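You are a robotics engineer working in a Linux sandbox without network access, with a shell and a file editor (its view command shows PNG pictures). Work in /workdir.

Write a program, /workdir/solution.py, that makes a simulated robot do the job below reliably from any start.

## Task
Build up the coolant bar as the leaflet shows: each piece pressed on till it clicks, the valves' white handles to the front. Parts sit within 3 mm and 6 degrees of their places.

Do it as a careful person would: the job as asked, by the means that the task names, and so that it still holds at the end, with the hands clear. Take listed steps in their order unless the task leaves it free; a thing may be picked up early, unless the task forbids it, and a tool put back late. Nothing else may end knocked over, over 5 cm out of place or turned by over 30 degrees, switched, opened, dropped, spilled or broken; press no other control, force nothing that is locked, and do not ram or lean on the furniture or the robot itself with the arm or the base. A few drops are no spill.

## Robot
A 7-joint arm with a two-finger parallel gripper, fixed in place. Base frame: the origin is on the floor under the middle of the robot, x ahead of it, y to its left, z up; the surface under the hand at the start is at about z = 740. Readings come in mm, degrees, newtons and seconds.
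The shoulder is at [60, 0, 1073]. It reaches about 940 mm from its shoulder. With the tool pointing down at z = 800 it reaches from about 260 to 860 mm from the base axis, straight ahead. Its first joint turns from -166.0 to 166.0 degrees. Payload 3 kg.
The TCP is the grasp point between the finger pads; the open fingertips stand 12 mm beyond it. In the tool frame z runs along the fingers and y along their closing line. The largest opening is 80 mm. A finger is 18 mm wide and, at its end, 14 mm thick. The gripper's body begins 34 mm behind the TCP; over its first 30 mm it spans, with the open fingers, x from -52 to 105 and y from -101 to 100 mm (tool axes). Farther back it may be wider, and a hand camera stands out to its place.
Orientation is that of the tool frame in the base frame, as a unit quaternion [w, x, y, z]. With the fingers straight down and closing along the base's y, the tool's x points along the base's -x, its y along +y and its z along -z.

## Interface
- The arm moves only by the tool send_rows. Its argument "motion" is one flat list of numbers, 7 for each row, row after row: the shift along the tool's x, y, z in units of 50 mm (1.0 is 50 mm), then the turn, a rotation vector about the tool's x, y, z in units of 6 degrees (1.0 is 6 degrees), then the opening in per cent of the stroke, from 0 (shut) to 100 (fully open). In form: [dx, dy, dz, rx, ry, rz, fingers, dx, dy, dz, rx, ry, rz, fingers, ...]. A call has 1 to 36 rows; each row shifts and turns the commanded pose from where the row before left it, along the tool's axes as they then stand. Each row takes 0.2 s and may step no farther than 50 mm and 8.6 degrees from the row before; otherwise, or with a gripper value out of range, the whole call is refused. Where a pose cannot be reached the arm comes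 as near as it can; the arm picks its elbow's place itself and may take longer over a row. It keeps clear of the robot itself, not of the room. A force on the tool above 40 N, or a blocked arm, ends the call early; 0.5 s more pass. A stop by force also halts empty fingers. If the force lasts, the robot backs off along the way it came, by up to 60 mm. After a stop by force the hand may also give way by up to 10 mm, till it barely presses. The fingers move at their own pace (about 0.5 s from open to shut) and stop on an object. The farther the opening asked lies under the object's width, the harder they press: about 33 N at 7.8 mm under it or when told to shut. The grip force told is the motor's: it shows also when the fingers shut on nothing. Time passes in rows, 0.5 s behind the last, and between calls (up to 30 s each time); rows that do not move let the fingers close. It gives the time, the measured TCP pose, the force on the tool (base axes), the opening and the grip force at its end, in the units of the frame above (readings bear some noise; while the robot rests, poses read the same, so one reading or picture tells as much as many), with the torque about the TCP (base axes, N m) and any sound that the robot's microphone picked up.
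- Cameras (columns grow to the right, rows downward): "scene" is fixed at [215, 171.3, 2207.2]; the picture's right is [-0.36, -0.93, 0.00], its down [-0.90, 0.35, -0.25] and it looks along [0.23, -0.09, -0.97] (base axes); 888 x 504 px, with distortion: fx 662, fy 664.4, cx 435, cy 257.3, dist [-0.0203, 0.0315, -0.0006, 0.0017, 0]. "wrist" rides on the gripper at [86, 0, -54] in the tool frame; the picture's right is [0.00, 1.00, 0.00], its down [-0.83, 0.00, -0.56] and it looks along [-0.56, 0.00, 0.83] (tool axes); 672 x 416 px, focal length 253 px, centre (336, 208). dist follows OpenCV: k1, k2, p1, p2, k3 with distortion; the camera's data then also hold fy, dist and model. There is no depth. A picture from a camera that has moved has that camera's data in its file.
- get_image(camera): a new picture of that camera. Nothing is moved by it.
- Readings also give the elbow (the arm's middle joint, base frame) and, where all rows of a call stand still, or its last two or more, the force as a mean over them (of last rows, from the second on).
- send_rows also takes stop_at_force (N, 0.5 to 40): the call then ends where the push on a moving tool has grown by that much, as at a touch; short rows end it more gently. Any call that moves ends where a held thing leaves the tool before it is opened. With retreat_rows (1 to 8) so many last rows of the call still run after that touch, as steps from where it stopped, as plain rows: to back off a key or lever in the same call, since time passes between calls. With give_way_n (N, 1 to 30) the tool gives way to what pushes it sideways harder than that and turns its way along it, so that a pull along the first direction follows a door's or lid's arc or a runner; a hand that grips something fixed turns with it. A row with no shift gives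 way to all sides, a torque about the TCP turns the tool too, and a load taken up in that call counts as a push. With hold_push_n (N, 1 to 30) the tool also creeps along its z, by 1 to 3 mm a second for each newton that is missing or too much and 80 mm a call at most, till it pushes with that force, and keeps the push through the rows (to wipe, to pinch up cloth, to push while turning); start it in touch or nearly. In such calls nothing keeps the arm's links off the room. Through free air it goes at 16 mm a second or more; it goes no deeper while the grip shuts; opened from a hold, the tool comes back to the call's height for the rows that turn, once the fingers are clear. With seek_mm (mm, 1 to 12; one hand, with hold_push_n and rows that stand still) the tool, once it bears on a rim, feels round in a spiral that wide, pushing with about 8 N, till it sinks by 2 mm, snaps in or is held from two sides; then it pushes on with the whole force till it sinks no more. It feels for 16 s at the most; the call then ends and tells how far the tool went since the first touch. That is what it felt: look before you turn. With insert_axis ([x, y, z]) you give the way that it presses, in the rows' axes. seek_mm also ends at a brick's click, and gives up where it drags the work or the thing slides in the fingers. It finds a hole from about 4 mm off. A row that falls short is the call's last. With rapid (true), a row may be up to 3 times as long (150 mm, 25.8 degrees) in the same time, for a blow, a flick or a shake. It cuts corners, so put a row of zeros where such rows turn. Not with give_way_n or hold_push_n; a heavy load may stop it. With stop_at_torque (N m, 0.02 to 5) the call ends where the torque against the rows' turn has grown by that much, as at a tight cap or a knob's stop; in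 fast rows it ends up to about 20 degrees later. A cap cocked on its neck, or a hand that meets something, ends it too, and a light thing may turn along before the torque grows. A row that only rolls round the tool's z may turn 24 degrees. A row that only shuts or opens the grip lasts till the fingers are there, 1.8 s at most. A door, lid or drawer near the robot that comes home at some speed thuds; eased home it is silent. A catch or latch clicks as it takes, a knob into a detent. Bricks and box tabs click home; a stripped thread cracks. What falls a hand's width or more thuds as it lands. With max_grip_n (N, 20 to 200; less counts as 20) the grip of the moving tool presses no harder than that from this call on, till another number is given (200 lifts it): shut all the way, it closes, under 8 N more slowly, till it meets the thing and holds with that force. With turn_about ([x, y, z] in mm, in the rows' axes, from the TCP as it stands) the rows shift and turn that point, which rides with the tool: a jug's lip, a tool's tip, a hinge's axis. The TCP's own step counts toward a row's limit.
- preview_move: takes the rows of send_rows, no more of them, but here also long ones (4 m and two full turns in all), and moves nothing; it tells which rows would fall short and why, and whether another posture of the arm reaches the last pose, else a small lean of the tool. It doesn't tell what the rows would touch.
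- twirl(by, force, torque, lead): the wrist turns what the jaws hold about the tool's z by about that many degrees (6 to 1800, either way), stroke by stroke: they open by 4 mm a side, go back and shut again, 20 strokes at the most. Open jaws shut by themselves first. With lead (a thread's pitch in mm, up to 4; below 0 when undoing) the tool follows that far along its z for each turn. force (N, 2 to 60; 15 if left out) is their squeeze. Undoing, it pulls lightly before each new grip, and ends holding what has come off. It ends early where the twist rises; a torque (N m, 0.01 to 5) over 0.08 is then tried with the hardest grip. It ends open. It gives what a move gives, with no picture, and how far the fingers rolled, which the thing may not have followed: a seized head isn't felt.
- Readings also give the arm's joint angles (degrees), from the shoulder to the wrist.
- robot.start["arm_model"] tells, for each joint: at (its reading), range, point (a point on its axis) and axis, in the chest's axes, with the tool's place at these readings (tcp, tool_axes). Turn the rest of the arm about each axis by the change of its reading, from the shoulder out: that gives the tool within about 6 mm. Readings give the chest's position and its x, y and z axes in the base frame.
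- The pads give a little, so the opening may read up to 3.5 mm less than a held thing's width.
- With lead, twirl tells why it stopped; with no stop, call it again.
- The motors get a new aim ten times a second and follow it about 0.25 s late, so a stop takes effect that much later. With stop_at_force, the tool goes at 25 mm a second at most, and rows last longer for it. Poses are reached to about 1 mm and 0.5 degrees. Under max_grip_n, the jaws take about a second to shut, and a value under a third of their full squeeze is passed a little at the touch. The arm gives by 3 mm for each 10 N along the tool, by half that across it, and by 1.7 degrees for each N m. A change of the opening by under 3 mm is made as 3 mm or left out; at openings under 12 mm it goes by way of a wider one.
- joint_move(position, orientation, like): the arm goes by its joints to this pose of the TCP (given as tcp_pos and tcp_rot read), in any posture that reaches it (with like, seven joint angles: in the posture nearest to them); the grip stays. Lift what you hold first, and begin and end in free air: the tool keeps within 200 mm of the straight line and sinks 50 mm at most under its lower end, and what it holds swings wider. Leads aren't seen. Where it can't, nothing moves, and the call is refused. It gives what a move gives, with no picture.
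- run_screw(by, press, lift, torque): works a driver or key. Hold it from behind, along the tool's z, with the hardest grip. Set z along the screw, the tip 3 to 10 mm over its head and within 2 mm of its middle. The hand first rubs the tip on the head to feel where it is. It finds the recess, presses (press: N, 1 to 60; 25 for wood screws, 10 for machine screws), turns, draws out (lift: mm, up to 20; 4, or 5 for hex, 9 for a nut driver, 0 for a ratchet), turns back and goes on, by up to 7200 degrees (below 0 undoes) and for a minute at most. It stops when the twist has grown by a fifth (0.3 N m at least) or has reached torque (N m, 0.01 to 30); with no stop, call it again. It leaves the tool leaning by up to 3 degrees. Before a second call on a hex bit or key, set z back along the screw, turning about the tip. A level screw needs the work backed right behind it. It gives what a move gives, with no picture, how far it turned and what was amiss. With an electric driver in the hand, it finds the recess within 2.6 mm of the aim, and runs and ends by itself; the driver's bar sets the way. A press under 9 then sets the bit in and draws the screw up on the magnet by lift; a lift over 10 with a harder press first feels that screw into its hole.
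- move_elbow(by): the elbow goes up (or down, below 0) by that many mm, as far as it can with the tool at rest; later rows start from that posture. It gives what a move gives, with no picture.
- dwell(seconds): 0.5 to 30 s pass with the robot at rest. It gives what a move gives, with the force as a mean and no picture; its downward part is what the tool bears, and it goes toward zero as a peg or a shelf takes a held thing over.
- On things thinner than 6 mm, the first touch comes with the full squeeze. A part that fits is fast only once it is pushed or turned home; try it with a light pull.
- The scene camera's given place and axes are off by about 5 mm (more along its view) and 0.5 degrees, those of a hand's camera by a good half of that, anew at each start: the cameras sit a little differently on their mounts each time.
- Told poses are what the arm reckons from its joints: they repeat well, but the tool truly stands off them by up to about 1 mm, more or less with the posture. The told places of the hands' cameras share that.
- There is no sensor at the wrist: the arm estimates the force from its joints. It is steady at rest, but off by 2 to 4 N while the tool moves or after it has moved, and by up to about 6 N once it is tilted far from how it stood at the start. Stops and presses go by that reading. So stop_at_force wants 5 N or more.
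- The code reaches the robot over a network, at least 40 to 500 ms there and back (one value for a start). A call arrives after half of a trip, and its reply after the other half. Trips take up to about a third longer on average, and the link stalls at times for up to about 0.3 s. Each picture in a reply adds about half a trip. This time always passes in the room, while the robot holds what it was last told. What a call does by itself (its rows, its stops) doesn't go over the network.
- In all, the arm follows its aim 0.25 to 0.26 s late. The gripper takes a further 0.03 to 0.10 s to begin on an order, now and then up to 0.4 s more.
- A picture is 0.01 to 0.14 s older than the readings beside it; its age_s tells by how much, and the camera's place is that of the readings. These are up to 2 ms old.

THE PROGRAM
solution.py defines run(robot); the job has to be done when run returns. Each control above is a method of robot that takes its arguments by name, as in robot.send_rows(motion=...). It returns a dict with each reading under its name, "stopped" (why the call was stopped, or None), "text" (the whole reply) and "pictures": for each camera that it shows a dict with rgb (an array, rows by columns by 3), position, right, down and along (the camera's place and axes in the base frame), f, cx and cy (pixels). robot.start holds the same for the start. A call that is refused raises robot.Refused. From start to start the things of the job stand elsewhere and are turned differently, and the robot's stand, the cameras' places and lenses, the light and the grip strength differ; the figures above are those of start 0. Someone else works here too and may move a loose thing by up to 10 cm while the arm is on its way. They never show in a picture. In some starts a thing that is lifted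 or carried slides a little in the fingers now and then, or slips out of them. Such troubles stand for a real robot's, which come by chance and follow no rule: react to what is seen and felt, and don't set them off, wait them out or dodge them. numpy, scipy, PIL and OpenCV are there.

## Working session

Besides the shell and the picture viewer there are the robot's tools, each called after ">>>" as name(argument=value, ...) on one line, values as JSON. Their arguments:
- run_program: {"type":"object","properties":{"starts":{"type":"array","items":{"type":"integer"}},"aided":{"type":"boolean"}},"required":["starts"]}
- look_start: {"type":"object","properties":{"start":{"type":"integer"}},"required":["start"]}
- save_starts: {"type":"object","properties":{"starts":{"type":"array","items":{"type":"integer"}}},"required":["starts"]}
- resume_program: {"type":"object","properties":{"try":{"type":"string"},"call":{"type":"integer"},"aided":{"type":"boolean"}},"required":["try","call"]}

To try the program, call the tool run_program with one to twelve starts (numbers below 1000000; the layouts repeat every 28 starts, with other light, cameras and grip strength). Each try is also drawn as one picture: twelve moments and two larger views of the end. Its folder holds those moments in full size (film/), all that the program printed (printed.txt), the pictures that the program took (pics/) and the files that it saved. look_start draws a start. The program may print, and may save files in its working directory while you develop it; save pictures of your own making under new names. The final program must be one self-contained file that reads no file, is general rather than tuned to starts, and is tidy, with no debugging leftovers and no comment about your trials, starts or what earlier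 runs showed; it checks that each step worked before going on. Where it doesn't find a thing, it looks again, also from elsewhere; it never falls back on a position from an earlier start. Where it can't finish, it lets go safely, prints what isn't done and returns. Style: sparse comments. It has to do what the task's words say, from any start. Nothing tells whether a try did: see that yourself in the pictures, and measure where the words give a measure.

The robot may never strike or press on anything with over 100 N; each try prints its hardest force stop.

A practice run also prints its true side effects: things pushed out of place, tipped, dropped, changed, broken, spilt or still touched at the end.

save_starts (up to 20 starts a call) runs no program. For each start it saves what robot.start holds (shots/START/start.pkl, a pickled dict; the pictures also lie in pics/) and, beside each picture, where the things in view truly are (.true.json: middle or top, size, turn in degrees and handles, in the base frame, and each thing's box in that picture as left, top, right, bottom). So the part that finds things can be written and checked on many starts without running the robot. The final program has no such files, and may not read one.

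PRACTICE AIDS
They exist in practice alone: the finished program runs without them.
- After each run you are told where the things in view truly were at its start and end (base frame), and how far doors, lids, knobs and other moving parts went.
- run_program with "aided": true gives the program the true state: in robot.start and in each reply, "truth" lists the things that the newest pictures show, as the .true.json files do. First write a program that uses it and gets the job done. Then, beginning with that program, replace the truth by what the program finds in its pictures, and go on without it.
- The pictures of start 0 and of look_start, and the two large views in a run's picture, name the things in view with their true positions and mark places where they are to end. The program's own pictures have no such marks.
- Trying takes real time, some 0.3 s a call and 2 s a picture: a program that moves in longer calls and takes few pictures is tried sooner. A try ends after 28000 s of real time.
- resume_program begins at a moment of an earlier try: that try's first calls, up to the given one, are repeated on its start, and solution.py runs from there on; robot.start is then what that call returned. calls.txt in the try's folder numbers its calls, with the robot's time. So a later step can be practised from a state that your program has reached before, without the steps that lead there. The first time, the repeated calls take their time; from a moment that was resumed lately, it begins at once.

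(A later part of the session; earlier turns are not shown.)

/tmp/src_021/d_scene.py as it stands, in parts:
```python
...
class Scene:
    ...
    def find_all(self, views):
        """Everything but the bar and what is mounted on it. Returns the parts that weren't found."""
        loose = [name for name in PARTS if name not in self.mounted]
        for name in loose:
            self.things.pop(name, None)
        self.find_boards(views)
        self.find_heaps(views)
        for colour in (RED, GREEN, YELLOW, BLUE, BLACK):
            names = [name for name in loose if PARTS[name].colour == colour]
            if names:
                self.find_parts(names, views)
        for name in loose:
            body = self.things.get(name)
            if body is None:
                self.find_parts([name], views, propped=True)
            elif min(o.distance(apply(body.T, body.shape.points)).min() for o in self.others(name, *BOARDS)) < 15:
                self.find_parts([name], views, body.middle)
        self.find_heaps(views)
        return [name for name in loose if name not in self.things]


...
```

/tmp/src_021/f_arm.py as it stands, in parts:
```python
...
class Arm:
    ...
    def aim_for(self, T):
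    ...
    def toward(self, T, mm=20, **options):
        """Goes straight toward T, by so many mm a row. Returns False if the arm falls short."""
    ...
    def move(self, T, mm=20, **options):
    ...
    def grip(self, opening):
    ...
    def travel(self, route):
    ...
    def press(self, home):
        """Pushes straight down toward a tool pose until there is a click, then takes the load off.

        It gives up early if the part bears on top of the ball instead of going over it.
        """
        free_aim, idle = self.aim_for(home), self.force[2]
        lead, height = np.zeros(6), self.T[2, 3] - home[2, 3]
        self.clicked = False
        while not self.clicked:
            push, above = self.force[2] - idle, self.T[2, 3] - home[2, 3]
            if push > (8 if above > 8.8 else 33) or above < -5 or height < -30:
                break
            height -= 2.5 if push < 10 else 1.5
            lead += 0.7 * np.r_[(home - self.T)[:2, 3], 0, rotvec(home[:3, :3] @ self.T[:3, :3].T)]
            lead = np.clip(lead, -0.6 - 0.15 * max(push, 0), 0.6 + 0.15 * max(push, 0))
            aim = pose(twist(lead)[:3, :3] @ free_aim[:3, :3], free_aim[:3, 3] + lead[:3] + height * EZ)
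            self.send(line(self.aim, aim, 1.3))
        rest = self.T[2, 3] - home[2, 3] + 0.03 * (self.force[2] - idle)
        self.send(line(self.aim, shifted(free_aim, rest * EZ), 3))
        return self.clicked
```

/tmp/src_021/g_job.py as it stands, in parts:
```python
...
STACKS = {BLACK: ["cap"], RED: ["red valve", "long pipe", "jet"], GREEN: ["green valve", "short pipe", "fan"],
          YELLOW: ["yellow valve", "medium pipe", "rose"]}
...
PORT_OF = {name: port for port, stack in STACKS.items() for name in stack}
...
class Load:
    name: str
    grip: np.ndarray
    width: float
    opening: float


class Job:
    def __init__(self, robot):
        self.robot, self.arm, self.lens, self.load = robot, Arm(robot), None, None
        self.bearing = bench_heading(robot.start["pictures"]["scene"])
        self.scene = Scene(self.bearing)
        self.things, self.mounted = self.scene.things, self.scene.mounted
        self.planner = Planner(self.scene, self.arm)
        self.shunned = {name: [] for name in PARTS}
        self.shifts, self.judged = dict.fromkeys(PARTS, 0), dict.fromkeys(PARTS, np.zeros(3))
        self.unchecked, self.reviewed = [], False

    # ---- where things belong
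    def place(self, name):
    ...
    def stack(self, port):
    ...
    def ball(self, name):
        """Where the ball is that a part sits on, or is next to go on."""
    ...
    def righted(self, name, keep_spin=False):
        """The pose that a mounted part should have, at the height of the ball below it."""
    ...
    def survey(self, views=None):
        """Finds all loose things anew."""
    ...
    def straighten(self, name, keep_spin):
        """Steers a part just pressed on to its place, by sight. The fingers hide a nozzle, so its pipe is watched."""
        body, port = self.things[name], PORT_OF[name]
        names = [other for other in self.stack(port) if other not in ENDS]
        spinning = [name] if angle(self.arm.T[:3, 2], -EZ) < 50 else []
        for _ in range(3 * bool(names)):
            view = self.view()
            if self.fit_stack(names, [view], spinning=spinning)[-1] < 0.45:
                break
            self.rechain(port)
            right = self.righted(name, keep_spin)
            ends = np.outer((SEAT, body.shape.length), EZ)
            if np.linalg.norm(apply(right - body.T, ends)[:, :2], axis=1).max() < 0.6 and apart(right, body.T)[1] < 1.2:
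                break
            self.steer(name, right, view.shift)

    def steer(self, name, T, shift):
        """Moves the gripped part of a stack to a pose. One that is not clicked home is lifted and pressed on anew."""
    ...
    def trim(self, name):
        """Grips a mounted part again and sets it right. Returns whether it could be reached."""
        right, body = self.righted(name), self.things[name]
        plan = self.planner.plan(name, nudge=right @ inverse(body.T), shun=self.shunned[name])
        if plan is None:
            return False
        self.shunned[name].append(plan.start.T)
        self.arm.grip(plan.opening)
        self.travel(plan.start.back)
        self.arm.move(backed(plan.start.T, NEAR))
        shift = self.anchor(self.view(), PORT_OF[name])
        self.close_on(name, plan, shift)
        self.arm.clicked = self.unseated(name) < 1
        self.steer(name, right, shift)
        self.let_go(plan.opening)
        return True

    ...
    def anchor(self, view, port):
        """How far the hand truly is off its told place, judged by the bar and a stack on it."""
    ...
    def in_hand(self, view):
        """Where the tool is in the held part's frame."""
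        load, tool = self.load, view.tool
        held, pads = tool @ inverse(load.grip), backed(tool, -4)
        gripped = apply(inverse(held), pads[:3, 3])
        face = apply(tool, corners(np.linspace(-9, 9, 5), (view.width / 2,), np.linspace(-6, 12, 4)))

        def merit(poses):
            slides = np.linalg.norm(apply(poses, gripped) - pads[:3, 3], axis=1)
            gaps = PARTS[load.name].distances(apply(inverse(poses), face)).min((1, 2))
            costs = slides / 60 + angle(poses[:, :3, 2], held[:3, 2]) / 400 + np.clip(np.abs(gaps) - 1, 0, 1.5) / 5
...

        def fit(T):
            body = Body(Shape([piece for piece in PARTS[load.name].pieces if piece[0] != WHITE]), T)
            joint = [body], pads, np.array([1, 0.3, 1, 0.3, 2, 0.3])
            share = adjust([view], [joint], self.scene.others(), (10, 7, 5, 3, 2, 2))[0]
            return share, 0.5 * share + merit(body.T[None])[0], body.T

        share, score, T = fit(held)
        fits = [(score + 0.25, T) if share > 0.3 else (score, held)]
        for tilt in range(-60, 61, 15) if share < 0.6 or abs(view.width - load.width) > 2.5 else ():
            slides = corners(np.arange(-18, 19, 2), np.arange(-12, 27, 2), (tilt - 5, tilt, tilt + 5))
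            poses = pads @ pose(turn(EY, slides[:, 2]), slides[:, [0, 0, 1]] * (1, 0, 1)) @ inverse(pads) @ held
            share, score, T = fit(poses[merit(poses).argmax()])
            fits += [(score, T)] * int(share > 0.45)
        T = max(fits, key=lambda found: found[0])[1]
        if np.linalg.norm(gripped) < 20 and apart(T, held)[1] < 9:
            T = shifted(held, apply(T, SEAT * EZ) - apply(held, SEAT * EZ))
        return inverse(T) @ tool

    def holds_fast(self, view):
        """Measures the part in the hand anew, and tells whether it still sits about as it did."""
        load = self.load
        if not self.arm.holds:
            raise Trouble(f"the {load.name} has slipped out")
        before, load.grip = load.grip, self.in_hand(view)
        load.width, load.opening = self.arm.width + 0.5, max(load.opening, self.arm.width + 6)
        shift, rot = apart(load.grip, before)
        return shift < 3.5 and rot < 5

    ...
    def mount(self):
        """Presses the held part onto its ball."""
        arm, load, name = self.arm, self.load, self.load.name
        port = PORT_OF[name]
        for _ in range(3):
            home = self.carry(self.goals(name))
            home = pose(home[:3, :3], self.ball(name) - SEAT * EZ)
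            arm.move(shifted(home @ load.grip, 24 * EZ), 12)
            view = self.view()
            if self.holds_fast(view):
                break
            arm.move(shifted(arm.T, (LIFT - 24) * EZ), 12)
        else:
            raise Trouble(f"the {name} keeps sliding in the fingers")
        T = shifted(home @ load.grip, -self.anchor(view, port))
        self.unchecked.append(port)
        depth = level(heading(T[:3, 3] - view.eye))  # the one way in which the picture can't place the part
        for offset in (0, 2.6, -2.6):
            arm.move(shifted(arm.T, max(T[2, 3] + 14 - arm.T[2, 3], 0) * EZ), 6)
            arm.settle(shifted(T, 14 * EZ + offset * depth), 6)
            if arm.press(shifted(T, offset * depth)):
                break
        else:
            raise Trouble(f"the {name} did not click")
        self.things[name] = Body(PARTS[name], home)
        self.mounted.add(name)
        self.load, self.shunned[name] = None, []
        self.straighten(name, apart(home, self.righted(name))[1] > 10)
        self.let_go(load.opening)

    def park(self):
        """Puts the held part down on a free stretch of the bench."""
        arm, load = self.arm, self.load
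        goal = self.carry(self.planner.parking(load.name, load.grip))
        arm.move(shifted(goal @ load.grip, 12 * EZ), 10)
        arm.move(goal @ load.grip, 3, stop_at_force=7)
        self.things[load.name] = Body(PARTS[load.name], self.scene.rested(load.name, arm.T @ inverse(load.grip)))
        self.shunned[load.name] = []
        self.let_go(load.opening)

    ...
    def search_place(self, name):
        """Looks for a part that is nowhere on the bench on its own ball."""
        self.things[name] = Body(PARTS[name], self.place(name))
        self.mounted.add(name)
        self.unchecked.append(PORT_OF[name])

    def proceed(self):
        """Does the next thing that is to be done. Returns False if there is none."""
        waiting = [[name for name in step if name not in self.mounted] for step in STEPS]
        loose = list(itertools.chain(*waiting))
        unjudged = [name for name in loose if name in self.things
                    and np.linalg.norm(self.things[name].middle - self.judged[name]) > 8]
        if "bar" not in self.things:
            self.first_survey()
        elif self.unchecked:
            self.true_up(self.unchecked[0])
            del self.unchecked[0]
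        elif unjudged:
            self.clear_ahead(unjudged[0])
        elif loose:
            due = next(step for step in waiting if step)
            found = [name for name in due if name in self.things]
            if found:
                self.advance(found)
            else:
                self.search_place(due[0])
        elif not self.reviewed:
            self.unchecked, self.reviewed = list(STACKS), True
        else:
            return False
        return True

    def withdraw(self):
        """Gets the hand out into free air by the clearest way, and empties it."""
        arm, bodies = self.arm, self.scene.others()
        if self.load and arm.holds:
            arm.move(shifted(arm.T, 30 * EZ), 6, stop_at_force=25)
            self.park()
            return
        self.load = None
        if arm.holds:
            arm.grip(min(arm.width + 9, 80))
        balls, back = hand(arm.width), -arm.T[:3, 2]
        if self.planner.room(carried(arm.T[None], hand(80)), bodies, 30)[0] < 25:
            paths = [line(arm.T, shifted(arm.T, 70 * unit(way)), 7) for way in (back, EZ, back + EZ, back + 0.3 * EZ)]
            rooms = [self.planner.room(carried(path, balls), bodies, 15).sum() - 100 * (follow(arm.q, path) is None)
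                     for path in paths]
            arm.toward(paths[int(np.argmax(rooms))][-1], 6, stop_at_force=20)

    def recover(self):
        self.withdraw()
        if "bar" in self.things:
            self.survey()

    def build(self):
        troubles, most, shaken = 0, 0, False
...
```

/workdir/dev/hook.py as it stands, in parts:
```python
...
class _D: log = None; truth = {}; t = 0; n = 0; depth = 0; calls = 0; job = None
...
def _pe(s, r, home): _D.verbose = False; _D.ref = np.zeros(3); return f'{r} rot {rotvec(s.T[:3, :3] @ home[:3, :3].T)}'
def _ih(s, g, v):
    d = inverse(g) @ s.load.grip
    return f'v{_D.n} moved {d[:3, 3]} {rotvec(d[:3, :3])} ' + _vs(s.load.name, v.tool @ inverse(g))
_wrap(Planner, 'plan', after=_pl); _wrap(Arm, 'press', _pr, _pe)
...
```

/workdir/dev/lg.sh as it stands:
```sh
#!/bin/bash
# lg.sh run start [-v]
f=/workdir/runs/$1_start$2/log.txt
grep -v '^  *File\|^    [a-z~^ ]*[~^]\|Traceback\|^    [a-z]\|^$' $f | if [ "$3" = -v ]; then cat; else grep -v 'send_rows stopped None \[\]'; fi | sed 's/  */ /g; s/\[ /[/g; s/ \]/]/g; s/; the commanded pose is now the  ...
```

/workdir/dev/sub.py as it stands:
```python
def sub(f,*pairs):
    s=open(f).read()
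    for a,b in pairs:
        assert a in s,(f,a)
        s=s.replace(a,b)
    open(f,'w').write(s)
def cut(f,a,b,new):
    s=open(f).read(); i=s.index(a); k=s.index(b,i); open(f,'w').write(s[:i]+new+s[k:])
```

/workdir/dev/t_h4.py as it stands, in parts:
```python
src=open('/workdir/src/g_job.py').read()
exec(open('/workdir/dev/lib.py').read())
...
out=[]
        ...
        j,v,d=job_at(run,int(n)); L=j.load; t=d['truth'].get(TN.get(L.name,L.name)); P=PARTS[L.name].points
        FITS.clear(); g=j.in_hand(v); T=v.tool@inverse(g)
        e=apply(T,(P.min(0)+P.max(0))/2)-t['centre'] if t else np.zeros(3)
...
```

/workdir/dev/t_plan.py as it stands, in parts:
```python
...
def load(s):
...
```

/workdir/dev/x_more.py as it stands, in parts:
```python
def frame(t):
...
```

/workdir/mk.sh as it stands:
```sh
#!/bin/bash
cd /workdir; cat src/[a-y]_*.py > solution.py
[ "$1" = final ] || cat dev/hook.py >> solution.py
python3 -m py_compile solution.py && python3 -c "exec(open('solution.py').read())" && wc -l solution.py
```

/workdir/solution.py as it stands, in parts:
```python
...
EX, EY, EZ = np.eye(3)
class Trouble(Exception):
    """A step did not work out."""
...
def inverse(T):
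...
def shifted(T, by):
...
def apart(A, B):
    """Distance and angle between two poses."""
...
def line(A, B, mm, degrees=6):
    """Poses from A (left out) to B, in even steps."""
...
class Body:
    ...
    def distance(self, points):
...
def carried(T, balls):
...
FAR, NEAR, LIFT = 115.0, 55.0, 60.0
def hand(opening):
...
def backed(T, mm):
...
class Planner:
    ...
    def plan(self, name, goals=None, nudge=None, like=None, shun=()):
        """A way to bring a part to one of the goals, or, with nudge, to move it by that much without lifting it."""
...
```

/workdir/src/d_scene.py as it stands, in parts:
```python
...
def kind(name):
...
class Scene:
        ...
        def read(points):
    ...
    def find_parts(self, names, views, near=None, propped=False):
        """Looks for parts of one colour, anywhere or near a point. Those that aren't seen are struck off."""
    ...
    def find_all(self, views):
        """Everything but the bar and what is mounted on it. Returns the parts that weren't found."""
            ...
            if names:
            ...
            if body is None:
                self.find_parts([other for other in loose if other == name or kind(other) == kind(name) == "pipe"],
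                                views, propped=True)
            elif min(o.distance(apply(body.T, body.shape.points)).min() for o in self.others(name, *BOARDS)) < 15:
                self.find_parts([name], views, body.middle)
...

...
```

```bash
cd /workdir; cat > /tmp/e.py <<'E'
exec(open('/workdir/dev/sub.py').read())
sub('src/d_scene.py',
('''                self.find_parts([other for other in loose if other == name or kind(other) == kind(name) == "pipe"],
                                views, propped=True)
''','''                self.find_parts([name], views, propped=True)
'''))
E
python3 /tmp/e.py; OMP_NUM_THREADS=1 python3 dev/t_s.py 021_start38 2 11 | cut -c1-170 | grep '=>\|^\[.[a-z]\|^\[\]' & OMP_NUM_THREADS=1 python3 dev/t_s.py 021_start38 2 18 > /tmp/o.txt; wait; echo; cut -c1-170 /tmp/o.txt | grep -v '^\[ *[0-9]\|cap from'
```

```text
['cap', 'long pipe', 'medium pipe', 'short pipe'] None False
=> {'cap': array([214.9, 786.4, 751.7]), 'long pipe': array([717.9, 279.6, 822.4]), 'medium pipe': array([560.8, 312.2, 757.8])}
['medium pipe'] [560.8 312.2 757.8] False
=> {'medium pipe': array([560.8, 312.2, 757.8])}
['short pipe'] None True
=> {'short pipe': array([539.6, 272.4, 752.7])}
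[]

['cap', 'long pipe', 'medium pipe', 'short pipe'] None False
    short pipe from [547.9 279.3 752.6] [-70.7 -70.7   0. ] to [548.5 279.9 752.1] [-72.5 -68.8  -0.5] share 0.14 [10908.   385.]
    short pipe from [547.9 327.3 752.6] [-70.7  70.7   0. ] to [547.1 327.9 753.5] [-63.6  74.5 -20.3] share 0.66 [9699.  529.]
    short pipe from [559.9 283.3 752.6] [-96.6 -25.9   0. ] to [556.6 284.9 751.9] [-89.4 -44.5  -3.9] share 0.19 [11307.   182.]
    short pipe from [575.9 283.3 752.6] [ 96.6 -25.9   0. ] to [575.1 282.  754.4] [ 98.4 -17.2   3.9] share 0.13 [8954.  890.]
    short pipe from [559.9 295.3 752.6] [-25.9 -96.6   0. ] to [557.5 294.3 754.4] [-11.6 -99.2  -4.1] share 0.16 [10620.   713.]
    short pipe from [583.9 287.3 767.4] [  0.   0. 100.] to [585.7 284.  765.1] [  2.8 -16.5  98.6] share 0.20 [7738. 2074.]
    short pipe from [719.9 279.3 779.4] [  0.   0. 100.] to [717.8 279.7 779.6] [  0.1   0.7 100. ] share 0.69 [3081.  497.]
    medium pipe from [715.9 279.3 800.9] [  0.   0. 100.] to [717.6 279.7 801.1] [ -0.6   0.1 100. ] share 0.81 [5563.  813.]
    medium pipe from [555.9 283.3 752.6] [86.6 50.   0. ] to [557.4 284.4 752.2] [84.  54.2 -1.8] share 0.26 [15525.  2862.]
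    medium pipe from [571.9 303.3 752.6] [ 70.7 -70.7   0. ] to [571.8 303.  754.9] [ 70.1 -71.2   5.2] share 0.28 [15419.  1667.]
    medium pipe from [559.9 319.3 752.6] [-70.7  70.7   0. ] to [561.7 313.5 755. ] [-69.4  71.3  -9.8] share 0.42 [16373.  1174.]
    medium pipe from [543.9 275.3 752.6] [-70.7 -70.7   0. ] to [542.4 273.4 752.2] [-71.2 -70.   -6.1] share 0.20 [14877.  3167.]
    medium pipe from [559.9 279.3 752.6] [-96.6 -25.9   0. ] to [560.2 278.8 751.6] [-94.7 -31.7   4.3] share 0.22 [13748.  2891.]
    medium pipe from [547.1 327.9 753.5] [-63.6  74.5 -20.3] to [547.2 328.  753.5] [-63.8  74.4 -19.8] share 0.40 [13985.  3002.]
    medium pipe from [560.8 311.9 757.9] [-63.6  74.5 -20.3] to [560.9 312.1 757.7] [-64.4  74.1 -19.1] share 0.70 [16986.  1115.]
    long pipe from [719.9 279.3 822.4] [  0.   0. 100.] to [717.6 279.5 822.3] [ -0.3  -0.2 100. ] share 0.97 [8339. 1383.]
    long pipe from [567.9 307.3 752.6] [-70.7  70.7   0. ] to [565.8 307.9 756.3] [-66.7  73.7 -10.5] share 0.24 [16899.  5093.]
    long pipe from [555.9 319.3 752.6] [ 70.7 -70.7   0. ] to [555.1 319.7 754.4] [ 67.7 -73.3   6.8] share 0.23 [16459.  5527.]
    long pipe from [571.9 295.3 764.6] [-70.7  70.7   0. ] to [574.7 296.1 761.8] [-64.3  74.1 -19.2] share 0.51 [17003.  5123.]
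    long pipe from [567.9 287.3 752.6] [-86.6 -50.    0. ] to [565.1 285.8 751.6] [-85.6 -51.6  -2.1] share 0.11 [15740.  8899.]
    long pipe from [563.9 303.3 752.6] [ 50.  -86.6   0. ] to [563.  308.1 751.2] [ 58.7 -80.8  -5.2] share 0.23 [16002.  3616.]
    long pipe from [560.8 311.9 757.9] [-63.6  74.5 -20.3] to [560.8 312.1 757.8] [-64.3  74.2 -18.9] share 0.42 [17082.  5604.]
    long pipe from [560.9 312.1 757.7] [-64.4  74.1 -19.1] to [560.8 312.1 757.8] [-64.4  74.1 -19. ] share 0.43 [17076.  5634.]
=> {'cap': array([214.9, 786.4, 751.7]), 'long pipe': array([717.6, 279.5, 822.3]), 'medium pipe': array([560.9, 312.1, 757.7])}
['medium pipe'] [560.9 312.1 757.7] False
    medium pipe from [560.9 312.1 757.7] [-64.4  74.1 -19.1] to [560.9 312.1 757.7] [-64.4  74.1 -19.1] share 0.70 [16975.  1122.]
    medium pipe from [555.9 283.3 752.6] [86.6 50.   0. ] to [557.4 284.4 752.2] [84.  54.2 -1.8] share 0.26 [15525.  2862.]
    medium pipe from [571.9 303.3 752.6] [ 70.7 -70.7   0. ] to [571.8 303.  754.9] [ 70.1 -71.2   5.2] share 0.28 [15419.  1667.]
    medium pipe from [559.9 319.3 752.6] [-70.7  70.7   0. ] to [561.7 313.5 755. ] [-69.4  71.3  -9.8] share 0.42 [16373.  1174.]
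    medium pipe from [543.9 275.3 752.6] [-70.7 -70.7   0. ] to [542.4 273.4 752.2] [-71.2 -70.   -6.1] share 0.20 [14877.  3167.]
    medium pipe from [559.9 279.3 752.6] [-96.6 -25.9   0. ] to [560.2 278.8 751.6] [-94.7 -31.7   4.3] share 0.22 [13748.  2891.]
=> {'medium pipe': array([560.9, 312.1, 757.7])}
['short pipe'] None True
    short pipe from [543.9 275.3 752.6] [-86.6 -50.    0. ] to [539.6 272.2 752.6] [-77.1 -63.7  -0.5] share 0.73 [9521.  438.]
    short pipe from [551.9 279.3 752.6] [86.6 50.   0. ] to [556.3 284.5 751.7] [80.  59.8 -4.4] share 0.49 [8010.  237.]
    short pipe from [543.9 275.3 752.6] [-50.  -86.6   0. ] to [539.7 272.3 752.6] [-77.1 -63.7  -0.5] share 0.74 [9523.  416.]
    short pipe from [547.9 283.3 752.6] [50.  86.6  0. ] to [551.7 284.8 751.5] [ 65.   74.4 -15.7] share 0.25 [8166.  476.]
    short pipe from [559.9 279.3 752.6] [100.   0.   0.] to [557.9 283.1 750. ] [ 86.3  48.6 -13.6] share 0.45 [7890.  268.]
=> {'short pipe': array([539.7, 272.3, 752.6])}
[]
```

```bash
cd /workdir; cat > /tmp/e.py <<'E'
exec(open('/workdir/dev/sub.py').read())
sub('src/f_arm.py',
('''        free_aim, idle = self.aim_for(home), self.force[2]
''','''        free_aim, idle = self.aim_for(home), self.force
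'''),
('''            push, above = self.force[2] - idle, self.T[2, 3] - home[2, 3]
            if push > (8 if above > 8.8 else 33) or above < -5 or height < -30:
''','''            push, above = self.force[2] - idle[2], self.T[2, 3] - home[2, 3]
            if push > 8 and above > 8.8 or np.linalg.norm(self.force - idle) > 31 or above < -5 or height < -30:
'''),
('''0.03 * (self.force[2] - idle)
''','''0.03 * (self.force[2] - idle[2])
'''))
sub('src/g_job.py',
('''    opening: float


class Job''','''    opening: float
    share: float = 0.0


class Job'''),
('''        self.unchecked, self.reviewed = [], False
''','''        self.unchecked, self.touched, self.reviews = [], False, 0
'''),
('''            self.steer(name, right, view.shift)

''','''            goal = right @ inverse(body.T) @ self.arm.T
            if self.grazed(port, line(goal, backed(goal, FAR), 12), 0.5):
                break
            self.steer(name, right, view.shift)

    def grazed(self, port, path, margin):
        """The other stacks that the hand comes close to along these poses."""
        balls = carried(path, hand(self.arm.width + 11))
        return [other for other in STACKS if other != port and any(
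            (self.things[name].distance(balls[..., :3]) - balls[..., 3]).min() < margin for name in self.stack(other))]

    def recheck(self, ports):
        self.unchecked += [port for port in ports if port not in self.unchecked]

'''),
('''        self.shunned[name].append(plan.start.T)
        self.arm.grip(plan.opening)
        self.travel(plan.start.back)
        self.arm.move(backed(plan.start.T, NEAR))
        shift''','''        self.shunned[name].append(plan.start.T)
        self.touched = True
        self.arm.grip(plan.opening)
        self.travel(plan.start.back)
        self.arm.move(backed(plan.start.T, NEAR))
        shift'''),
('''        """Where the tool is in the held part's frame."""
''','''        """Where the tool is in the held part's frame, and the share of the part's outline that bears this out."""
'''),
('''        fits = [(score + 0.25, T) if share > 0.3 else (score, held)]
''','''        fits = [(score + 0.25, T, share) if share > 0.3 else (score, held, share)]
'''),
('''            fits += [(score, T)] * int(share > 0.45)
        T = max(fits, key=lambda found: found[0])[1]
''','''            fits += [(score, T, share)] * int(share > 0.45)
        _, T, share = max(fits, key=lambda found: found[0])
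'''),
('''        return inverse(T) @ tool
''','''        return inverse(T) @ tool, share
'''),
('''        before, load.grip = load.grip, self.in_hand(view)
        load.width''','''        before, (load.grip, share) = load.grip, self.in_hand(view)
        load.share = max(load.share, share)
        load.width'''),
('''            arm.move(shifted(home @ load.grip, 24 * EZ), 12)
            view = self.view()
''','''            arm.move(shifted(home @ load.grip, 24 * EZ), 1.5, stop_at_force=7)
            if arm.stopped:
                raise Trouble(f"the {name} met something on its way down")
            view = self.view()
'''),
('''        T = shifted(home @ load.grip, -self.anchor(view, port))
        self.unchecked.append(port)
''','''        if load.share < 0.25 and self.shifts[name] < 4:
            self.shifts[name] += 2
            raise Trouble(f"the {name} can't be made out in the fingers")
        T = shifted(home @ load.grip, -self.anchor(view, port))
        self.touched = True
'''),
('''        self.straighten(name, apart(home, self.righted(name))[1] > 10)
''','''        self.straighten(name, apart(home, self.righted(name))[1] > 10)
        self.recheck([port] + self.grazed(port, line(arm.T, backed(arm.T, FAR), 12), 5))
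'''),
('''        arm.move(shifted(goal @ load.grip, 12 * EZ), 10)
        arm.move(goal @ load.grip, 3, stop_at_force=7)
''','''        arm.move(goal @ load.grip, 3, stop_at_force=7)
'''),
('''        self.unchecked.append(PORT_OF[name])
''','''        self.recheck([PORT_OF[name]])
'''),
('''        elif not self.reviewed:
            self.unchecked, self.reviewed = list(STACKS), True
''','''        elif self.reviews < (3 if self.touched else 1):
            self.touched, self.reviews = False, self.reviews + 1
            self.recheck(STACKS)
'''),
('''            arm.move(shifted(arm.T, 30 * EZ), 6, stop_at_force=25)
            self.park()
            return
        self.load = None
''','''            arm.toward(shifted(arm.T, 30 * EZ), 2, stop_at_force=12 + np.clip(arm.force[2], 0, 20))
            if not arm.stopped:
                return self.park()
        self.load = None
'''),
('''        self.withdraw()
        if "bar" in self.things:
            self.survey()
''','''        self.withdraw()
        if "bar" in self.things:
            self.survey()
            self.recheck(filter(self.stack, STACKS))
'''))
sub('dev/hook.py',('def _ih(s, g, v):\n','def _ih(s, g, v):\n    g, sh = g\n'),("f'v{_D.n} moved {d[:3, 3]}","f'v{_D.n} sh{sh:.2f} moved {d[:3, 3]}"))
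sub('dev/t_h3.py',('g=j.in_hand(v)','g=j.in_hand(v)[0]')); sub('dev/t_h4.py',('g=j.in_hand(v)','g=j.in_hand(v)[0]'))
E
python3 /tmp/e.py; ./mk.sh; grep -n "unchecked\|touched\|reviews" src/g_job.py; awk 'length>120' solution.py | head -3 | cut -c1-80
```

```text
2211 solution.py
37:        self.unchecked, self.touched, self.reviews = [], False, 0
253:        self.unchecked += [port for port in ports if port not in self.unchecked]
276:        self.touched = True
440:        self.touched = True
553:        elif self.unchecked:
554:            self.true_up(self.unchecked[0])
555:            del self.unchecked[0]
565:        elif self.reviews < (3 if self.touched else 1):
566:            self.touched, self.reviews = False, self.reviews + 1
607:            if not self.unchecked and len(self.mounted) > most:
630:        faults += [f"the {STACKS[port][0]}'s stack is unchecked" for port in self.unchecked]
_TN = {'cap': 'blanking cap', 'jet': 'jet nozzle', 'fan': 'fan nozzle', 'rose': 
            except s.Refused as e: _log(k, 'REFUSED', e, _D.job.arm.q, np.array(
                p = dict(o['pictures']['wrist']); p['rgb'] = cv2.imencode('.png'
```

```bash
cd /workdir; cat > /tmp/e.py <<'E'
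exec(open('/workdir/dev/sub.py').read())
sub('src/g_job.py',
('''                raise Trouble(f"the {name} met something on its way down")
''','''                raise Trouble(f"the {name} did not get down to its ball")
'''),
('''                return self.park()
        self.load = None
''','''                return self.park()
            if apart(arm.T @ inverse(self.load.grip), self.place(self.load.name))[0] < 25:
                self.search_place(self.load.name)
        self.load = None
'''),
('''        """Looks for a part that is nowhere on the bench on its own ball."""
''','''        """Has a part that is neither in the hand nor on the bench looked for on its own ball."""
'''))
E
python3 /tmp/e.py; ./mk.sh
```

```text
2213 solution.py
```

>>> run_program(starts=[38,42,45,34,57,58,59,60], aided=true)

```text
start 38: the program ran to its end; ended at 1150 s after 741 calls; force stops 0; side effects: none; picture: runs/022_start38/film.png
truly, at the start (base frame, mm): blanking cap middle [215.0, 786.0, 752.0], turned -96.0 degrees; red valve middle [215.0, 632.0, 765.0], turned -117.0 degrees; green valve middle [227.0, 526.0, 781.0], turned -54.0 degrees; yellow valve middle [283.0, 583.0, 781.0], turned -30.0 degrees; long jointed pipe middle [718.0, 279.0, 823.0], turned -45.0 degrees; short jointed pipe middle [539.0, 272.0, 753.0], turned -51.0 degrees; medium jointed pipe middle [561.0, 312.0, 757.0], turned -150.0 degrees; jet nozzle middle [827.0, 201.0, 749.0], turned -154.0 degrees; fan nozzle middle [772.0, 151.0, 750.0], turned -155.0 degrees; rose nozzle middle [626.0, 166.0, 759.0], turned 99.0 degrees; valve board middle [232.0, 586.0, 751.0], turned -42.0 degrees
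truly, at the end (base frame, mm): blanking cap middle [433.0, 479.0, 803.0], turned -38.0 degrees; red valve middle [382.0, 519.0, 819.0], turned -45.0 degrees; green valve middle [473.0, 427.0, 819.0], turned -45.0 degrees; yellow valve middle [520.0, 381.0, 819.0], turned -44.0 degrees; long jointed pipe middle [387.0, 525.0, 906.0], turned 104.0 degrees; short jointed pipe middle [479.0, 433.0, 863.0], turned -71.0 degrees; medium jointed pipe middle [525.0, 387.0, 885.0], turned -119.0 degrees; fan nozzle middle [479.0, 432.0, 902.0], turned 135.0 degrees; rose nozzle middle [526.0, 387.0, 940.0], turned -146.0 degrees; valve board middle [232.0, 586.0, 751.0], turned -42.0 degrees
Trying again: the grip missed the rose.
The coolant bar is built.
t 1149.7 mounted 10

start 42: the program ran to its end; ended at 1068 s after 728 calls; force stops 0; side effects: none; picture: runs/022_start42/film.png
truly, at the start (base frame, mm): blanking cap middle [401.0, 570.0, 764.0], turned -16.0 degrees; red valve middle [328.0, 663.0, 781.0], turned -17.0 degrees; green valve middle [375.0, 514.0, 754.0], turned -31.0 degrees; yellow valve middle [403.0, 641.0, 781.0], turned -5.0 degrees; long jointed pipe middle [800.0, 229.0, 823.0], turned -19.0 degrees; short jointed pipe middle [751.0, 417.0, 753.0], turned -63.0 degrees; medium jointed pipe middle [625.0, 226.0, 753.0], turned -12.0 degrees; jet nozzle middle [622.0, 469.0, 749.0], turned 114.0 degrees; fan nozzle middle [665.0, 227.0, 752.0], turned 19.0 degrees; rose nozzle middle [545.0, 299.0, 759.0], turned 8.0 degrees
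truly, at the end (base frame, mm): blanking cap middle [539.0, 444.0, 803.0], turned -111.0 degrees; red valve middle [488.0, 484.0, 819.0], turned -45.0 degrees; green valve middle [580.0, 392.0, 820.0], turned -45.0 degrees; yellow valve middle [625.0, 346.0, 819.0], turned -46.0 degrees; long jointed pipe middle [493.0, 490.0, 906.0], turned 50.0 degrees; short jointed pipe middle [586.0, 398.0, 863.0], turned -100.0 degrees; medium jointed pipe middle [631.0, 352.0, 885.0], turned -86.0 degrees; jet nozzle middle [493.0, 489.0, 990.0], turned -50.0 degrees; fan nozzle middle [586.0, 398.0, 902.0], turned 135.0 degrees; rose nozzle middle [631.0, 352.0, 940.0], turned -70.0 degrees
The coolant bar is built.
t 1067.6 mounted 10

start 45: the program ran to its end; ended at 1003 s after 632 calls; force stops 0; side effects: none; picture: runs/022_start45/film.png
truly, at the start (base frame, mm): blanking cap middle [404.0, 452.0, 752.0], turned -149.0 degrees; red valve middle [305.0, 720.0, 781.0], turned -58.0 degrees; green valve middle [278.0, 614.0, 781.0], turned -70.0 degrees; yellow valve middle [347.0, 654.0, 781.0], turned -46.0 degrees; long jointed pipe middle [749.0, 280.0, 823.0], turned -32.0 degrees; short jointed pipe middle [636.0, 118.0, 753.0], turned 126.0 degrees; medium jointed pipe middle [861.0, 191.0, 757.0], turned 12.0 degrees; jet nozzle middle [569.0, 498.0, 749.0], turned 116.0 degrees; fan nozzle middle [499.0, 297.0, 750.0], turned 115.0 degrees; rose nozzle middle [576.0, 211.0, 759.0], turned 8.0 degrees
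truly, at the end (base frame, mm): blanking cap middle [468.0, 444.0, 803.0], turned 38.0 degrees; red valve middle [417.0, 484.0, 819.0], turned -42.0 degrees; green valve middle [509.0, 392.0, 819.0], turned -42.0 degrees; yellow valve middle [555.0, 346.0, 819.0], turned -47.0 degrees; long jointed pipe middle [422.0, 490.0, 906.0], turned 20.0 degrees; short jointed pipe middle [515.0, 397.0, 863.0], turned -57.0 degrees; medium jointed pipe middle [560.0, 352.0, 885.0], turned -132.0 degrees; jet nozzle middle [422.0, 490.0, 989.0], turned -34.0 degrees; fan nozzle middle [515.0, 397.0, 901.0], turned 135.0 degrees; rose nozzle middle [560.0, 352.0, 940.0], turned 159.0 degrees
The coolant bar is built.
t 1002.5 mounted 10

start 34: the program ran to its end; ended at 1157 s after 734 calls; force stops 0; side effects: none; picture: runs/022_start34/film.png
truly, at the start (base frame, mm): blanking cap middle [607.0, -397.0, 752.0], turned 163.0 degrees; red valve middle [629.0, -306.0, 765.0], turned 103.0 degrees; green valve middle [474.0, -183.0, 750.0], turned 149.0 degrees; yellow valve middle [566.0, -355.0, 781.0], turned -137.0 degrees; long jointed pipe middle [170.0, -634.0, 823.0], turned -133.0 degrees; short jointed pipe middle [50.0, -552.0, 753.0], turned 149.0 degrees; medium jointed pipe middle [329.0, -361.0, 753.0], turned 114.0 degrees; jet nozzle middle [224.0, -522.0, 749.0], turned 132.0 degrees; fan nozzle middle [397.0, -518.0, 750.0], turned -88.0 degrees; rose nozzle middle [279.0, -586.0, 759.0], turned -124.0 degrees; valve board middle [583.0, -307.0, 751.0], turned -149.0 degrees
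truly, at the end (base frame, mm): blanking cap middle [408.0, -433.0, 803.0], turned -156.0 degrees; red valve middle [449.0, -382.0, 819.0], turned -135.0 degrees; green valve middle [357.0, -474.0, 820.0], turned -136.0 degrees; yellow valve middle [311.0, -519.0, 819.0], turned -138.0 degrees; long jointed pipe middle [454.0, -387.0, 906.0], turned 170.0 degrees; short jointed pipe middle [363.0, -480.0, 864.0], turned -43.0 degrees; medium jointed pipe middle [317.0, -525.0, 885.0], turned -159.0 degrees; jet nozzle middle [454.0, -387.0, 990.0], turned -135.0 degrees; fan nozzle middle [363.0, -480.0, 902.0], turned 45.0 degrees; rose nozzle middle [317.0, -525.0, 941.0], turned 141.0 degrees; pipe board middle [141.0, -606.0, 751.0], turned -133.0 degrees; valve board middle [583.0, -307.0, 751.0], turned -149.0 degrees
The coolant bar is built.
t 1156.3 mounted 10

start 57: the program ran to its end; ended at 1577 s after 992 calls; force stops 0; side effects: none; picture: runs/022_start57/film.png
truly, at the start (base frame, mm): blanking cap middle [663.0, 463.0, 752.0], turned 97.0 degrees; red valve middle [664.0, 389.0, 765.0], turned 57.0 degrees; green valve middle [577.0, 288.0, 781.0], turned -93.0 degrees; yellow valve middle [656.0, 297.0, 781.0], turned -69.0 degrees; long jointed pipe middle [655.0, -260.0, 823.0], turned -90.0 degrees; short jointed pipe middle [516.0, -125.0, 753.0], turned -118.0 degrees; medium jointed pipe middle [674.0, 144.0, 753.0], turned 26.0 degrees; jet nozzle middle [552.0, -396.0, 749.0], turned -50.0 degrees; fan nozzle middle [539.0, 109.0, 750.0], turned 79.0 degrees; rose nozzle middle [740.0, -273.0, 759.0], turned 144.0 degrees; valve board middle [618.0, 331.0, 751.0], turned -81.0 degrees; pipe board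 middle [615.0, -260.0, 751.0], turned -90.0 degrees
truly, at the end (base frame, mm): blanking cap middle [595.0, 83.0, 803.0], turned 100.0 degrees; red valve middle [587.0, 147.0, 819.0], turned -89.0 degrees; green valve middle [587.0, 17.0, 819.0], turned -89.0 degrees; yellow valve middle [587.0, -47.0, 819.0], turned -92.0 degrees; long jointed pipe middle [596.0, 147.0, 906.0], turned -107.0 degrees; short jointed pipe middle [595.0, 18.0, 863.0], turned -87.0 degrees; medium jointed pipe middle [595.0, -48.0, 885.0], turned -99.0 degrees; jet nozzle middle [597.0, 147.0, 991.0], turned 0.0 degrees; fan nozzle middle [595.0, 18.0, 902.0], turned -90.0 degrees; rose nozzle middle [596.0, -48.0, 940.0], turned 125.0 degrees; pipe board middle [615.0, -260.0, 751.0], turned -90.0 degrees
Trying again: a move was stopped: the held thing left the tool; the commanded pose is now the measured one.
Trying again: a move was stopped: the held thing left the tool; the commanded pose is now the measured one.
Trying again: the jet can't be set down as it is held.
The coolant bar is built.
t 1576.4 mounted 10

start 58: the program ran to its end; ended at 1077 s after 759 calls; force stops 1, the hardest at 40 N; side effects: none; picture: runs/022_start58/film.png
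truly, at the start (base frame, mm): blanking cap middle [129.0, 658.0, 752.0], turned 90.0 degrees; red valve middle [276.0, 837.0, 781.0], turned -66.0 degrees; green valve middle [199.0, 705.0, 755.0], turned -163.0 degrees; yellow valve middle [308.0, 766.0, 781.0], turned -54.0 degrees; long jointed pipe middle [643.0, 294.0, 823.0], turned -41.0 degrees; short jointed pipe middle [587.0, 407.0, 753.0], turned 30.0 degrees; medium jointed pipe middle [509.0, 334.0, 753.0], turned -67.0 degrees; jet nozzle middle [802.0, 206.0, 749.0], turned 26.0 degrees; fan nozzle middle [769.0, 335.0, 750.0], turned 70.0 degrees; rose nozzle middle [513.0, 217.0, 755.0], turned 135.0 degrees
truly, at the end (base frame, mm): blanking cap middle [398.0, 514.0, 803.0], turned -12.0 degrees; red valve middle [346.0, 555.0, 819.0], turned -47.0 degrees; green valve middle [438.0, 463.0, 820.0], turned -43.0 degrees; yellow valve middle [484.0, 417.0, 819.0], turned -45.0 degrees; long jointed pipe middle [352.0, 560.0, 906.0], turned 34.0 degrees; short jointed pipe middle [444.0, 469.0, 863.0], turned -90.0 degrees; medium jointed pipe middle [490.0, 423.0, 885.0], turned 32.0 degrees; jet nozzle middle [352.0, 560.0, 989.0], turned -160.0 degrees; fan nozzle middle [444.0, 469.0, 902.0], turned 137.0 degrees; rose nozzle middle [490.0, 423.0, 941.0], turned -29.0 degrees; pipe board middle [617.0, 264.0, 751.0], turned -41.0 degrees; leaflet middle [651.0, 607.0, 873.0], turned -42.0 degrees
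Trying again: a move was stopped: stopped in row 2: the force on the tool passed its limit at 40 N (the readings are from after the stop); the commanded pose is now the measured one.
The coolant bar is built.
t 1077.0 mounted 10

start 59: the program ran to its end; ended at 1612 s after 1022 calls; force stops 0; side effects: none; picture: runs/022_start59/film.png
truly, at the start (base frame, mm): blanking cap middle [487.0, 610.0, 752.0], turned 151.0 degrees; red valve middle [318.0, 747.0, 781.0], turned -50.0 degrees; green valve middle [224.0, 623.0, 750.0], turned 61.0 degrees; yellow valve middle [444.0, 632.0, 750.0], turned 156.0 degrees; long jointed pipe middle [740.0, 343.0, 823.0], turned -47.0 degrees; short jointed pipe middle [832.0, 385.0, 753.0], turned 105.0 degrees; medium jointed pipe middle [580.0, 529.0, 753.0], turned 90.0 degrees; jet nozzle middle [798.0, 418.0, 749.0], turned 124.0 degrees; fan nozzle middle [673.0, 157.0, 750.0], turned -58.0 degrees; rose nozzle middle [533.0, 297.0, 759.0], turned -2.0 degrees; valve board middle [319.0, 697.0, 751.0], turned -50.0 degrees
truly, at the end (base frame, mm): blanking cap middle [433.0, 550.0, 803.0], turned -13.0 degrees; red valve middle [382.0, 590.0, 819.0], turned -43.0 degrees; green valve middle [473.0, 498.0, 819.0], turned -45.0 degrees; yellow valve middle [520.0, 452.0, 819.0], turned -44.0 degrees; long jointed pipe middle [387.0, 595.0, 906.0], turned -160.0 degrees; short jointed pipe middle [479.0, 504.0, 863.0], turned 179.0 degrees; medium jointed pipe middle [525.0, 458.0, 885.0], turned -65.0 degrees; jet nozzle middle [387.0, 595.0, 989.0], turned 73.0 degrees; fan nozzle middle [479.0, 504.0, 902.0], turned 135.0 degrees; rose nozzle middle [525.0, 459.0, 940.0],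 turned 86.0 degrees
Trying again: the fingers met something on their way to the yellow valve.
Trying again: the long pipe did not click.
Trying again: the long pipe did not get down to its ball.
Trying again: a move was stopped: the held thing left the tool; the commanded pose is now the measured one.
The coolant bar is built.
t 1611.5 mounted 10

start 60: the program ran to its end; ended at 1337 s after 819 calls; force stops 0; side effects: none; picture: runs/022_start60/film.png
truly, at the start (base frame, mm): blanking cap middle [303.0, 841.0, 752.0], turned 125.0 degrees; red valve middle [357.0, 728.0, 781.0], turned -41.0 degrees; green valve middle [214.0, 596.0, 750.0], turned -161.0 degrees; yellow valve middle [416.0, 677.0, 781.0], turned -29.0 degrees; long jointed pipe middle [798.0, 282.0, 823.0], turned -54.0 degrees; short jointed pipe middle [726.0, 442.0, 753.0], turned -31.0 degrees; medium jointed pipe middle [507.0, 363.0, 753.0], turned 113.0 degrees; jet nozzle middle [656.0, 177.0, 749.0], turned 67.0 degrees; fan nozzle middle [491.0, 428.0, 750.0], turned -124.0 degrees; rose nozzle middle [626.0, 396.0, 759.0], turned -13.0 degrees; valve board middle [365.0, 679.0, 751.0], turned -41.0 degrees
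truly, at the end (base frame, mm): blanking cap middle [468.0, 514.0, 803.0], turned 19.0 degrees; red valve middle [417.0, 555.0, 819.0], turned -45.0 degrees; green valve middle [509.0, 463.0, 819.0], turned -44.0 degrees; yellow valve middle [555.0, 417.0, 820.0], turned -45.0 degrees; long jointed pipe middle [422.0, 560.0, 906.0], turned -106.0 degrees; short jointed pipe middle [515.0, 468.0, 863.0], turned -97.0 degrees; medium jointed pipe middle [560.0, 423.0, 885.0], turned -74.0 degrees; jet nozzle middle [421.0, 560.0, 989.0], turned -9.0 degrees; fan nozzle middle [515.0, 468.0, 901.0], turned 135.0 degrees; rose nozzle middle [559.0, 423.0, 941.0], turned -143.0 degrees
Trying again: something has been moved.
The coolant bar is built.
t 1336.3 mounted 10
```

```bash
cd /workdir; f(){ dev/lg.sh 022 $1 $4 | grep -v 'fit_stack -> v[0-9]* n2 sh[^|]*] $' | grep -v 'stopped None \[\] .*zzz' | grep -B$2 -A$3 -m1 "$5" | cut -c1-250 | sed 's/send_rows stopped None//'; }; f 58 22 8 -v 'press TROUBLE\|TROUBLE'; echo; f 38 6 12 '' TROUBLE
```

```text
 263 c166 fit_stack -> v27 n2 sh[88] shift[0.2 -0.2 -0.5] red top[0.5 -0.2] lean[0.6 -0.2] yaw-2 r-0.1 m0.6 err [-0. -1.2 -0.7] tilt 0.7/1 yaw -0
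 263 c166 plan -> green valve c12.2(2.8,4.0) lean75 z8 w25/36 tilt38 1s
 263 c166 take green valve
 273 c174 watch -> v29 err [1.7 -2. -1.7] tilt 112.4/112
 273 c174 plan -> green valve c10.5(2.6,4.3) lean75 z8 w25/36 tilt38 1s
 281 c180 close_on -> w 24.7 F [1. 2.3 1.5]
 282 c181 mount 
 291 c187 in_hand -> v30 sh0.53 moved [0.3 0.1 -1.5] [-0. -0. -0.] err [0.1 -0.3 -0.6] tilt 0.1/0 yaw 2
 298 c189 in_hand -> v31 sh1.00 moved [0.5 -0. -0.1] [-0. -0. -0.] err [1. -0.7 -0.] tilt 0.4/0 yaw 1
 298 c189 anchor -> [-0.5 -0.2 -1.3]
 301 c193 press tilt 75 dir [0.8 0.5] q [94 41 -34 127 -144 48 8] idle [-2. 6.9 0.6]
 302 c194  [] [0.1 -0.6 12.2] [-2.1, 7.8, 1.0] 24.7
 304 c195  [] [-0.4 -0.5 9.8] [-2.7, 7.2, 1.0] 24.7
 304 c196  [] [-0.1 0.1 7.2] [-2.7, 6.7, 1.6] 24.7
 305 c197  [] [0.8 0.7 5.2] [-1.3, 5.9, 4.7] 24.7
 307 c198  [] [0.7 0.9 4.3] [-0.1, 7.0, 7.5] 24.7
 308 c199  [] [0.7 0.7 3.3] [-0.7, 6.4, 14.1] 24.7
 309 c200  [] [0.9 0.6 2.5] [1.8, 8.3, 13.4] 24.7
 310 c201  [] [0.9 0.6 2.3] [1.6, 7.8, 16.2] 24.7
 311 c202  [] [0.9 0.6 1.7] [3.1, 7.8, 18.7] 24.7
 312 c203  [] [0.9 0.5 1.3] [5.0, 10.5, 20.0] 24.7
 313 c204 send_rows stopped stopped in row 2: the force on the tool passed its limit at 40 N (the readings are from after the stop) ['heard: snap'] [0.6 0.5 -0.6] [-1.4, 6.6, 1.3] 24.7
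 313 c204 press TROUBLE a move was stopped: stopped in row 2: the force on the tool passed its limit at 40 N (the readings are from after the stop)
 313 c204 mount TROUBLE a move was stopped: stopped in row 2: the force on the tool passed its limit at 40 N (the readings are from after the stop)
 313 c204 recover 
 313 c204 withdraw 
 314 c205 send_rows stopped stopped in row 5: the force on the tool changed by as much as was asked; the commanded pose now lies on the row's line, as far along as the tool got ['heard: pop'] [0.9 0.7 3.5] [-3.0, 4.6, 5.2] 24.7
 316 c206  [] [1. 0.7 3.2] [-2.8, 6.3, 0.4] 33.7
 319 c207  [] [-57.8 -32.7 18.6] [-2.4, 7.2, -0.5] 33.7
 319 c207 survey 
 321 c208  [] [-57.7 -32.7 18.5] [-2.6, 7.1, -0.5] 79.9

 804 c505 close_on -> w 8.4 F [-0.3 1.5 1.9]
 820 c517 fit_stack -> v81 n2 sh[73 96 85] shift[0.1 0.1 0.] gre top[0.2 -0.3] lean[0.3 -0.4] yaw-1 r0.3 m0.4 err [0.3 0.5 0.1] tilt 0.5/0 yaw -1 | sho top[0.4 -0.4] lean[0.2 -0.1] r-0.9 m0.3 err [-0. -0.3 -0.8] tilt 0.2/0 | fan top[0.5 -0.2] lean[0.
 820 c517 plan -> rose c1.3(0.5,0.8) lean0 z37 w33/44 tilt0 3s
 820 c517 take rose
 833 c525 watch -> v83 err [-0.4 0.2 -0.1] tilt 0.0/0
 833 c525 plan -> rose c-1.3(0.3,0.3) lean0 z36 w33/44 tilt0 3s
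 846 c532 take TROUBLE the grip missed the rose
 846 c532 recover 
 846 c532 withdraw 
 846 c532 survey 
 886 c559 survey -> v89 eye [-0.4 1. 0.5 -4.8 13.9 -6.2] missing [] 5s
 886 c559 true_up 4
 907 c568 fit_stack -> v91 n2 sh[100] shift[0.3 0. 0.2] cap top[-0. -0.1] lean[-0.1 -0.4] r0.2 m0.1 err [-0. 0.1 -0.4] tilt 0.4/0
 907 c568 true_up 5
 919 c577 fit_stack -> v93 n2 sh[69 91] shift[0.1 -0.3 -0.5] red top[-0. -0.2] lean[-0. -0.3] yaw0 r0.1 m0.1 err [-0.6 0.4 -0.] tilt 0.3/0 yaw 0 | lon top[0.2 -0.4] lean[0.1 -0.1] r-0.5 m0.3 err [-0.1 -0.2 -0.6] tilt 0.1/0
 919 c577 true_up 6
 930 c586 fit_stack -> v95 n2 sh[76 92 86] shift[0.5 0.3 0.2] gre top[0.3 -0.3] lean[0.4 -0.4] yaw-1 r0.1 m0.4 err [0.3 0.5 -0.1] tilt 0.6/0 yaw -1 | sho top[0.4 -0.4] lean[0.2 0.] r-0.9 m0.3 err [-0. -0.3 -1.] tilt 0.2/0 | fan top[0.3 -0.2] lean[-0.
 930 c586 true_up 7
 942 c595 fit_stack -> v97 n2 sh[80 94] shift[0.1 0.2 -0.3] yel top[-0.1 -0.2] lean[-0.2 -0.2] yaw1 r0.9 m0.4 err [-0.6 0.5 -0.2] tilt 0.3/0 yaw 0 | med top[0.1 -0.1] lean[0.2 0.] r-0.7 m0.1 err [-0.1 0.1 -0.5] tilt 0.2/0
```

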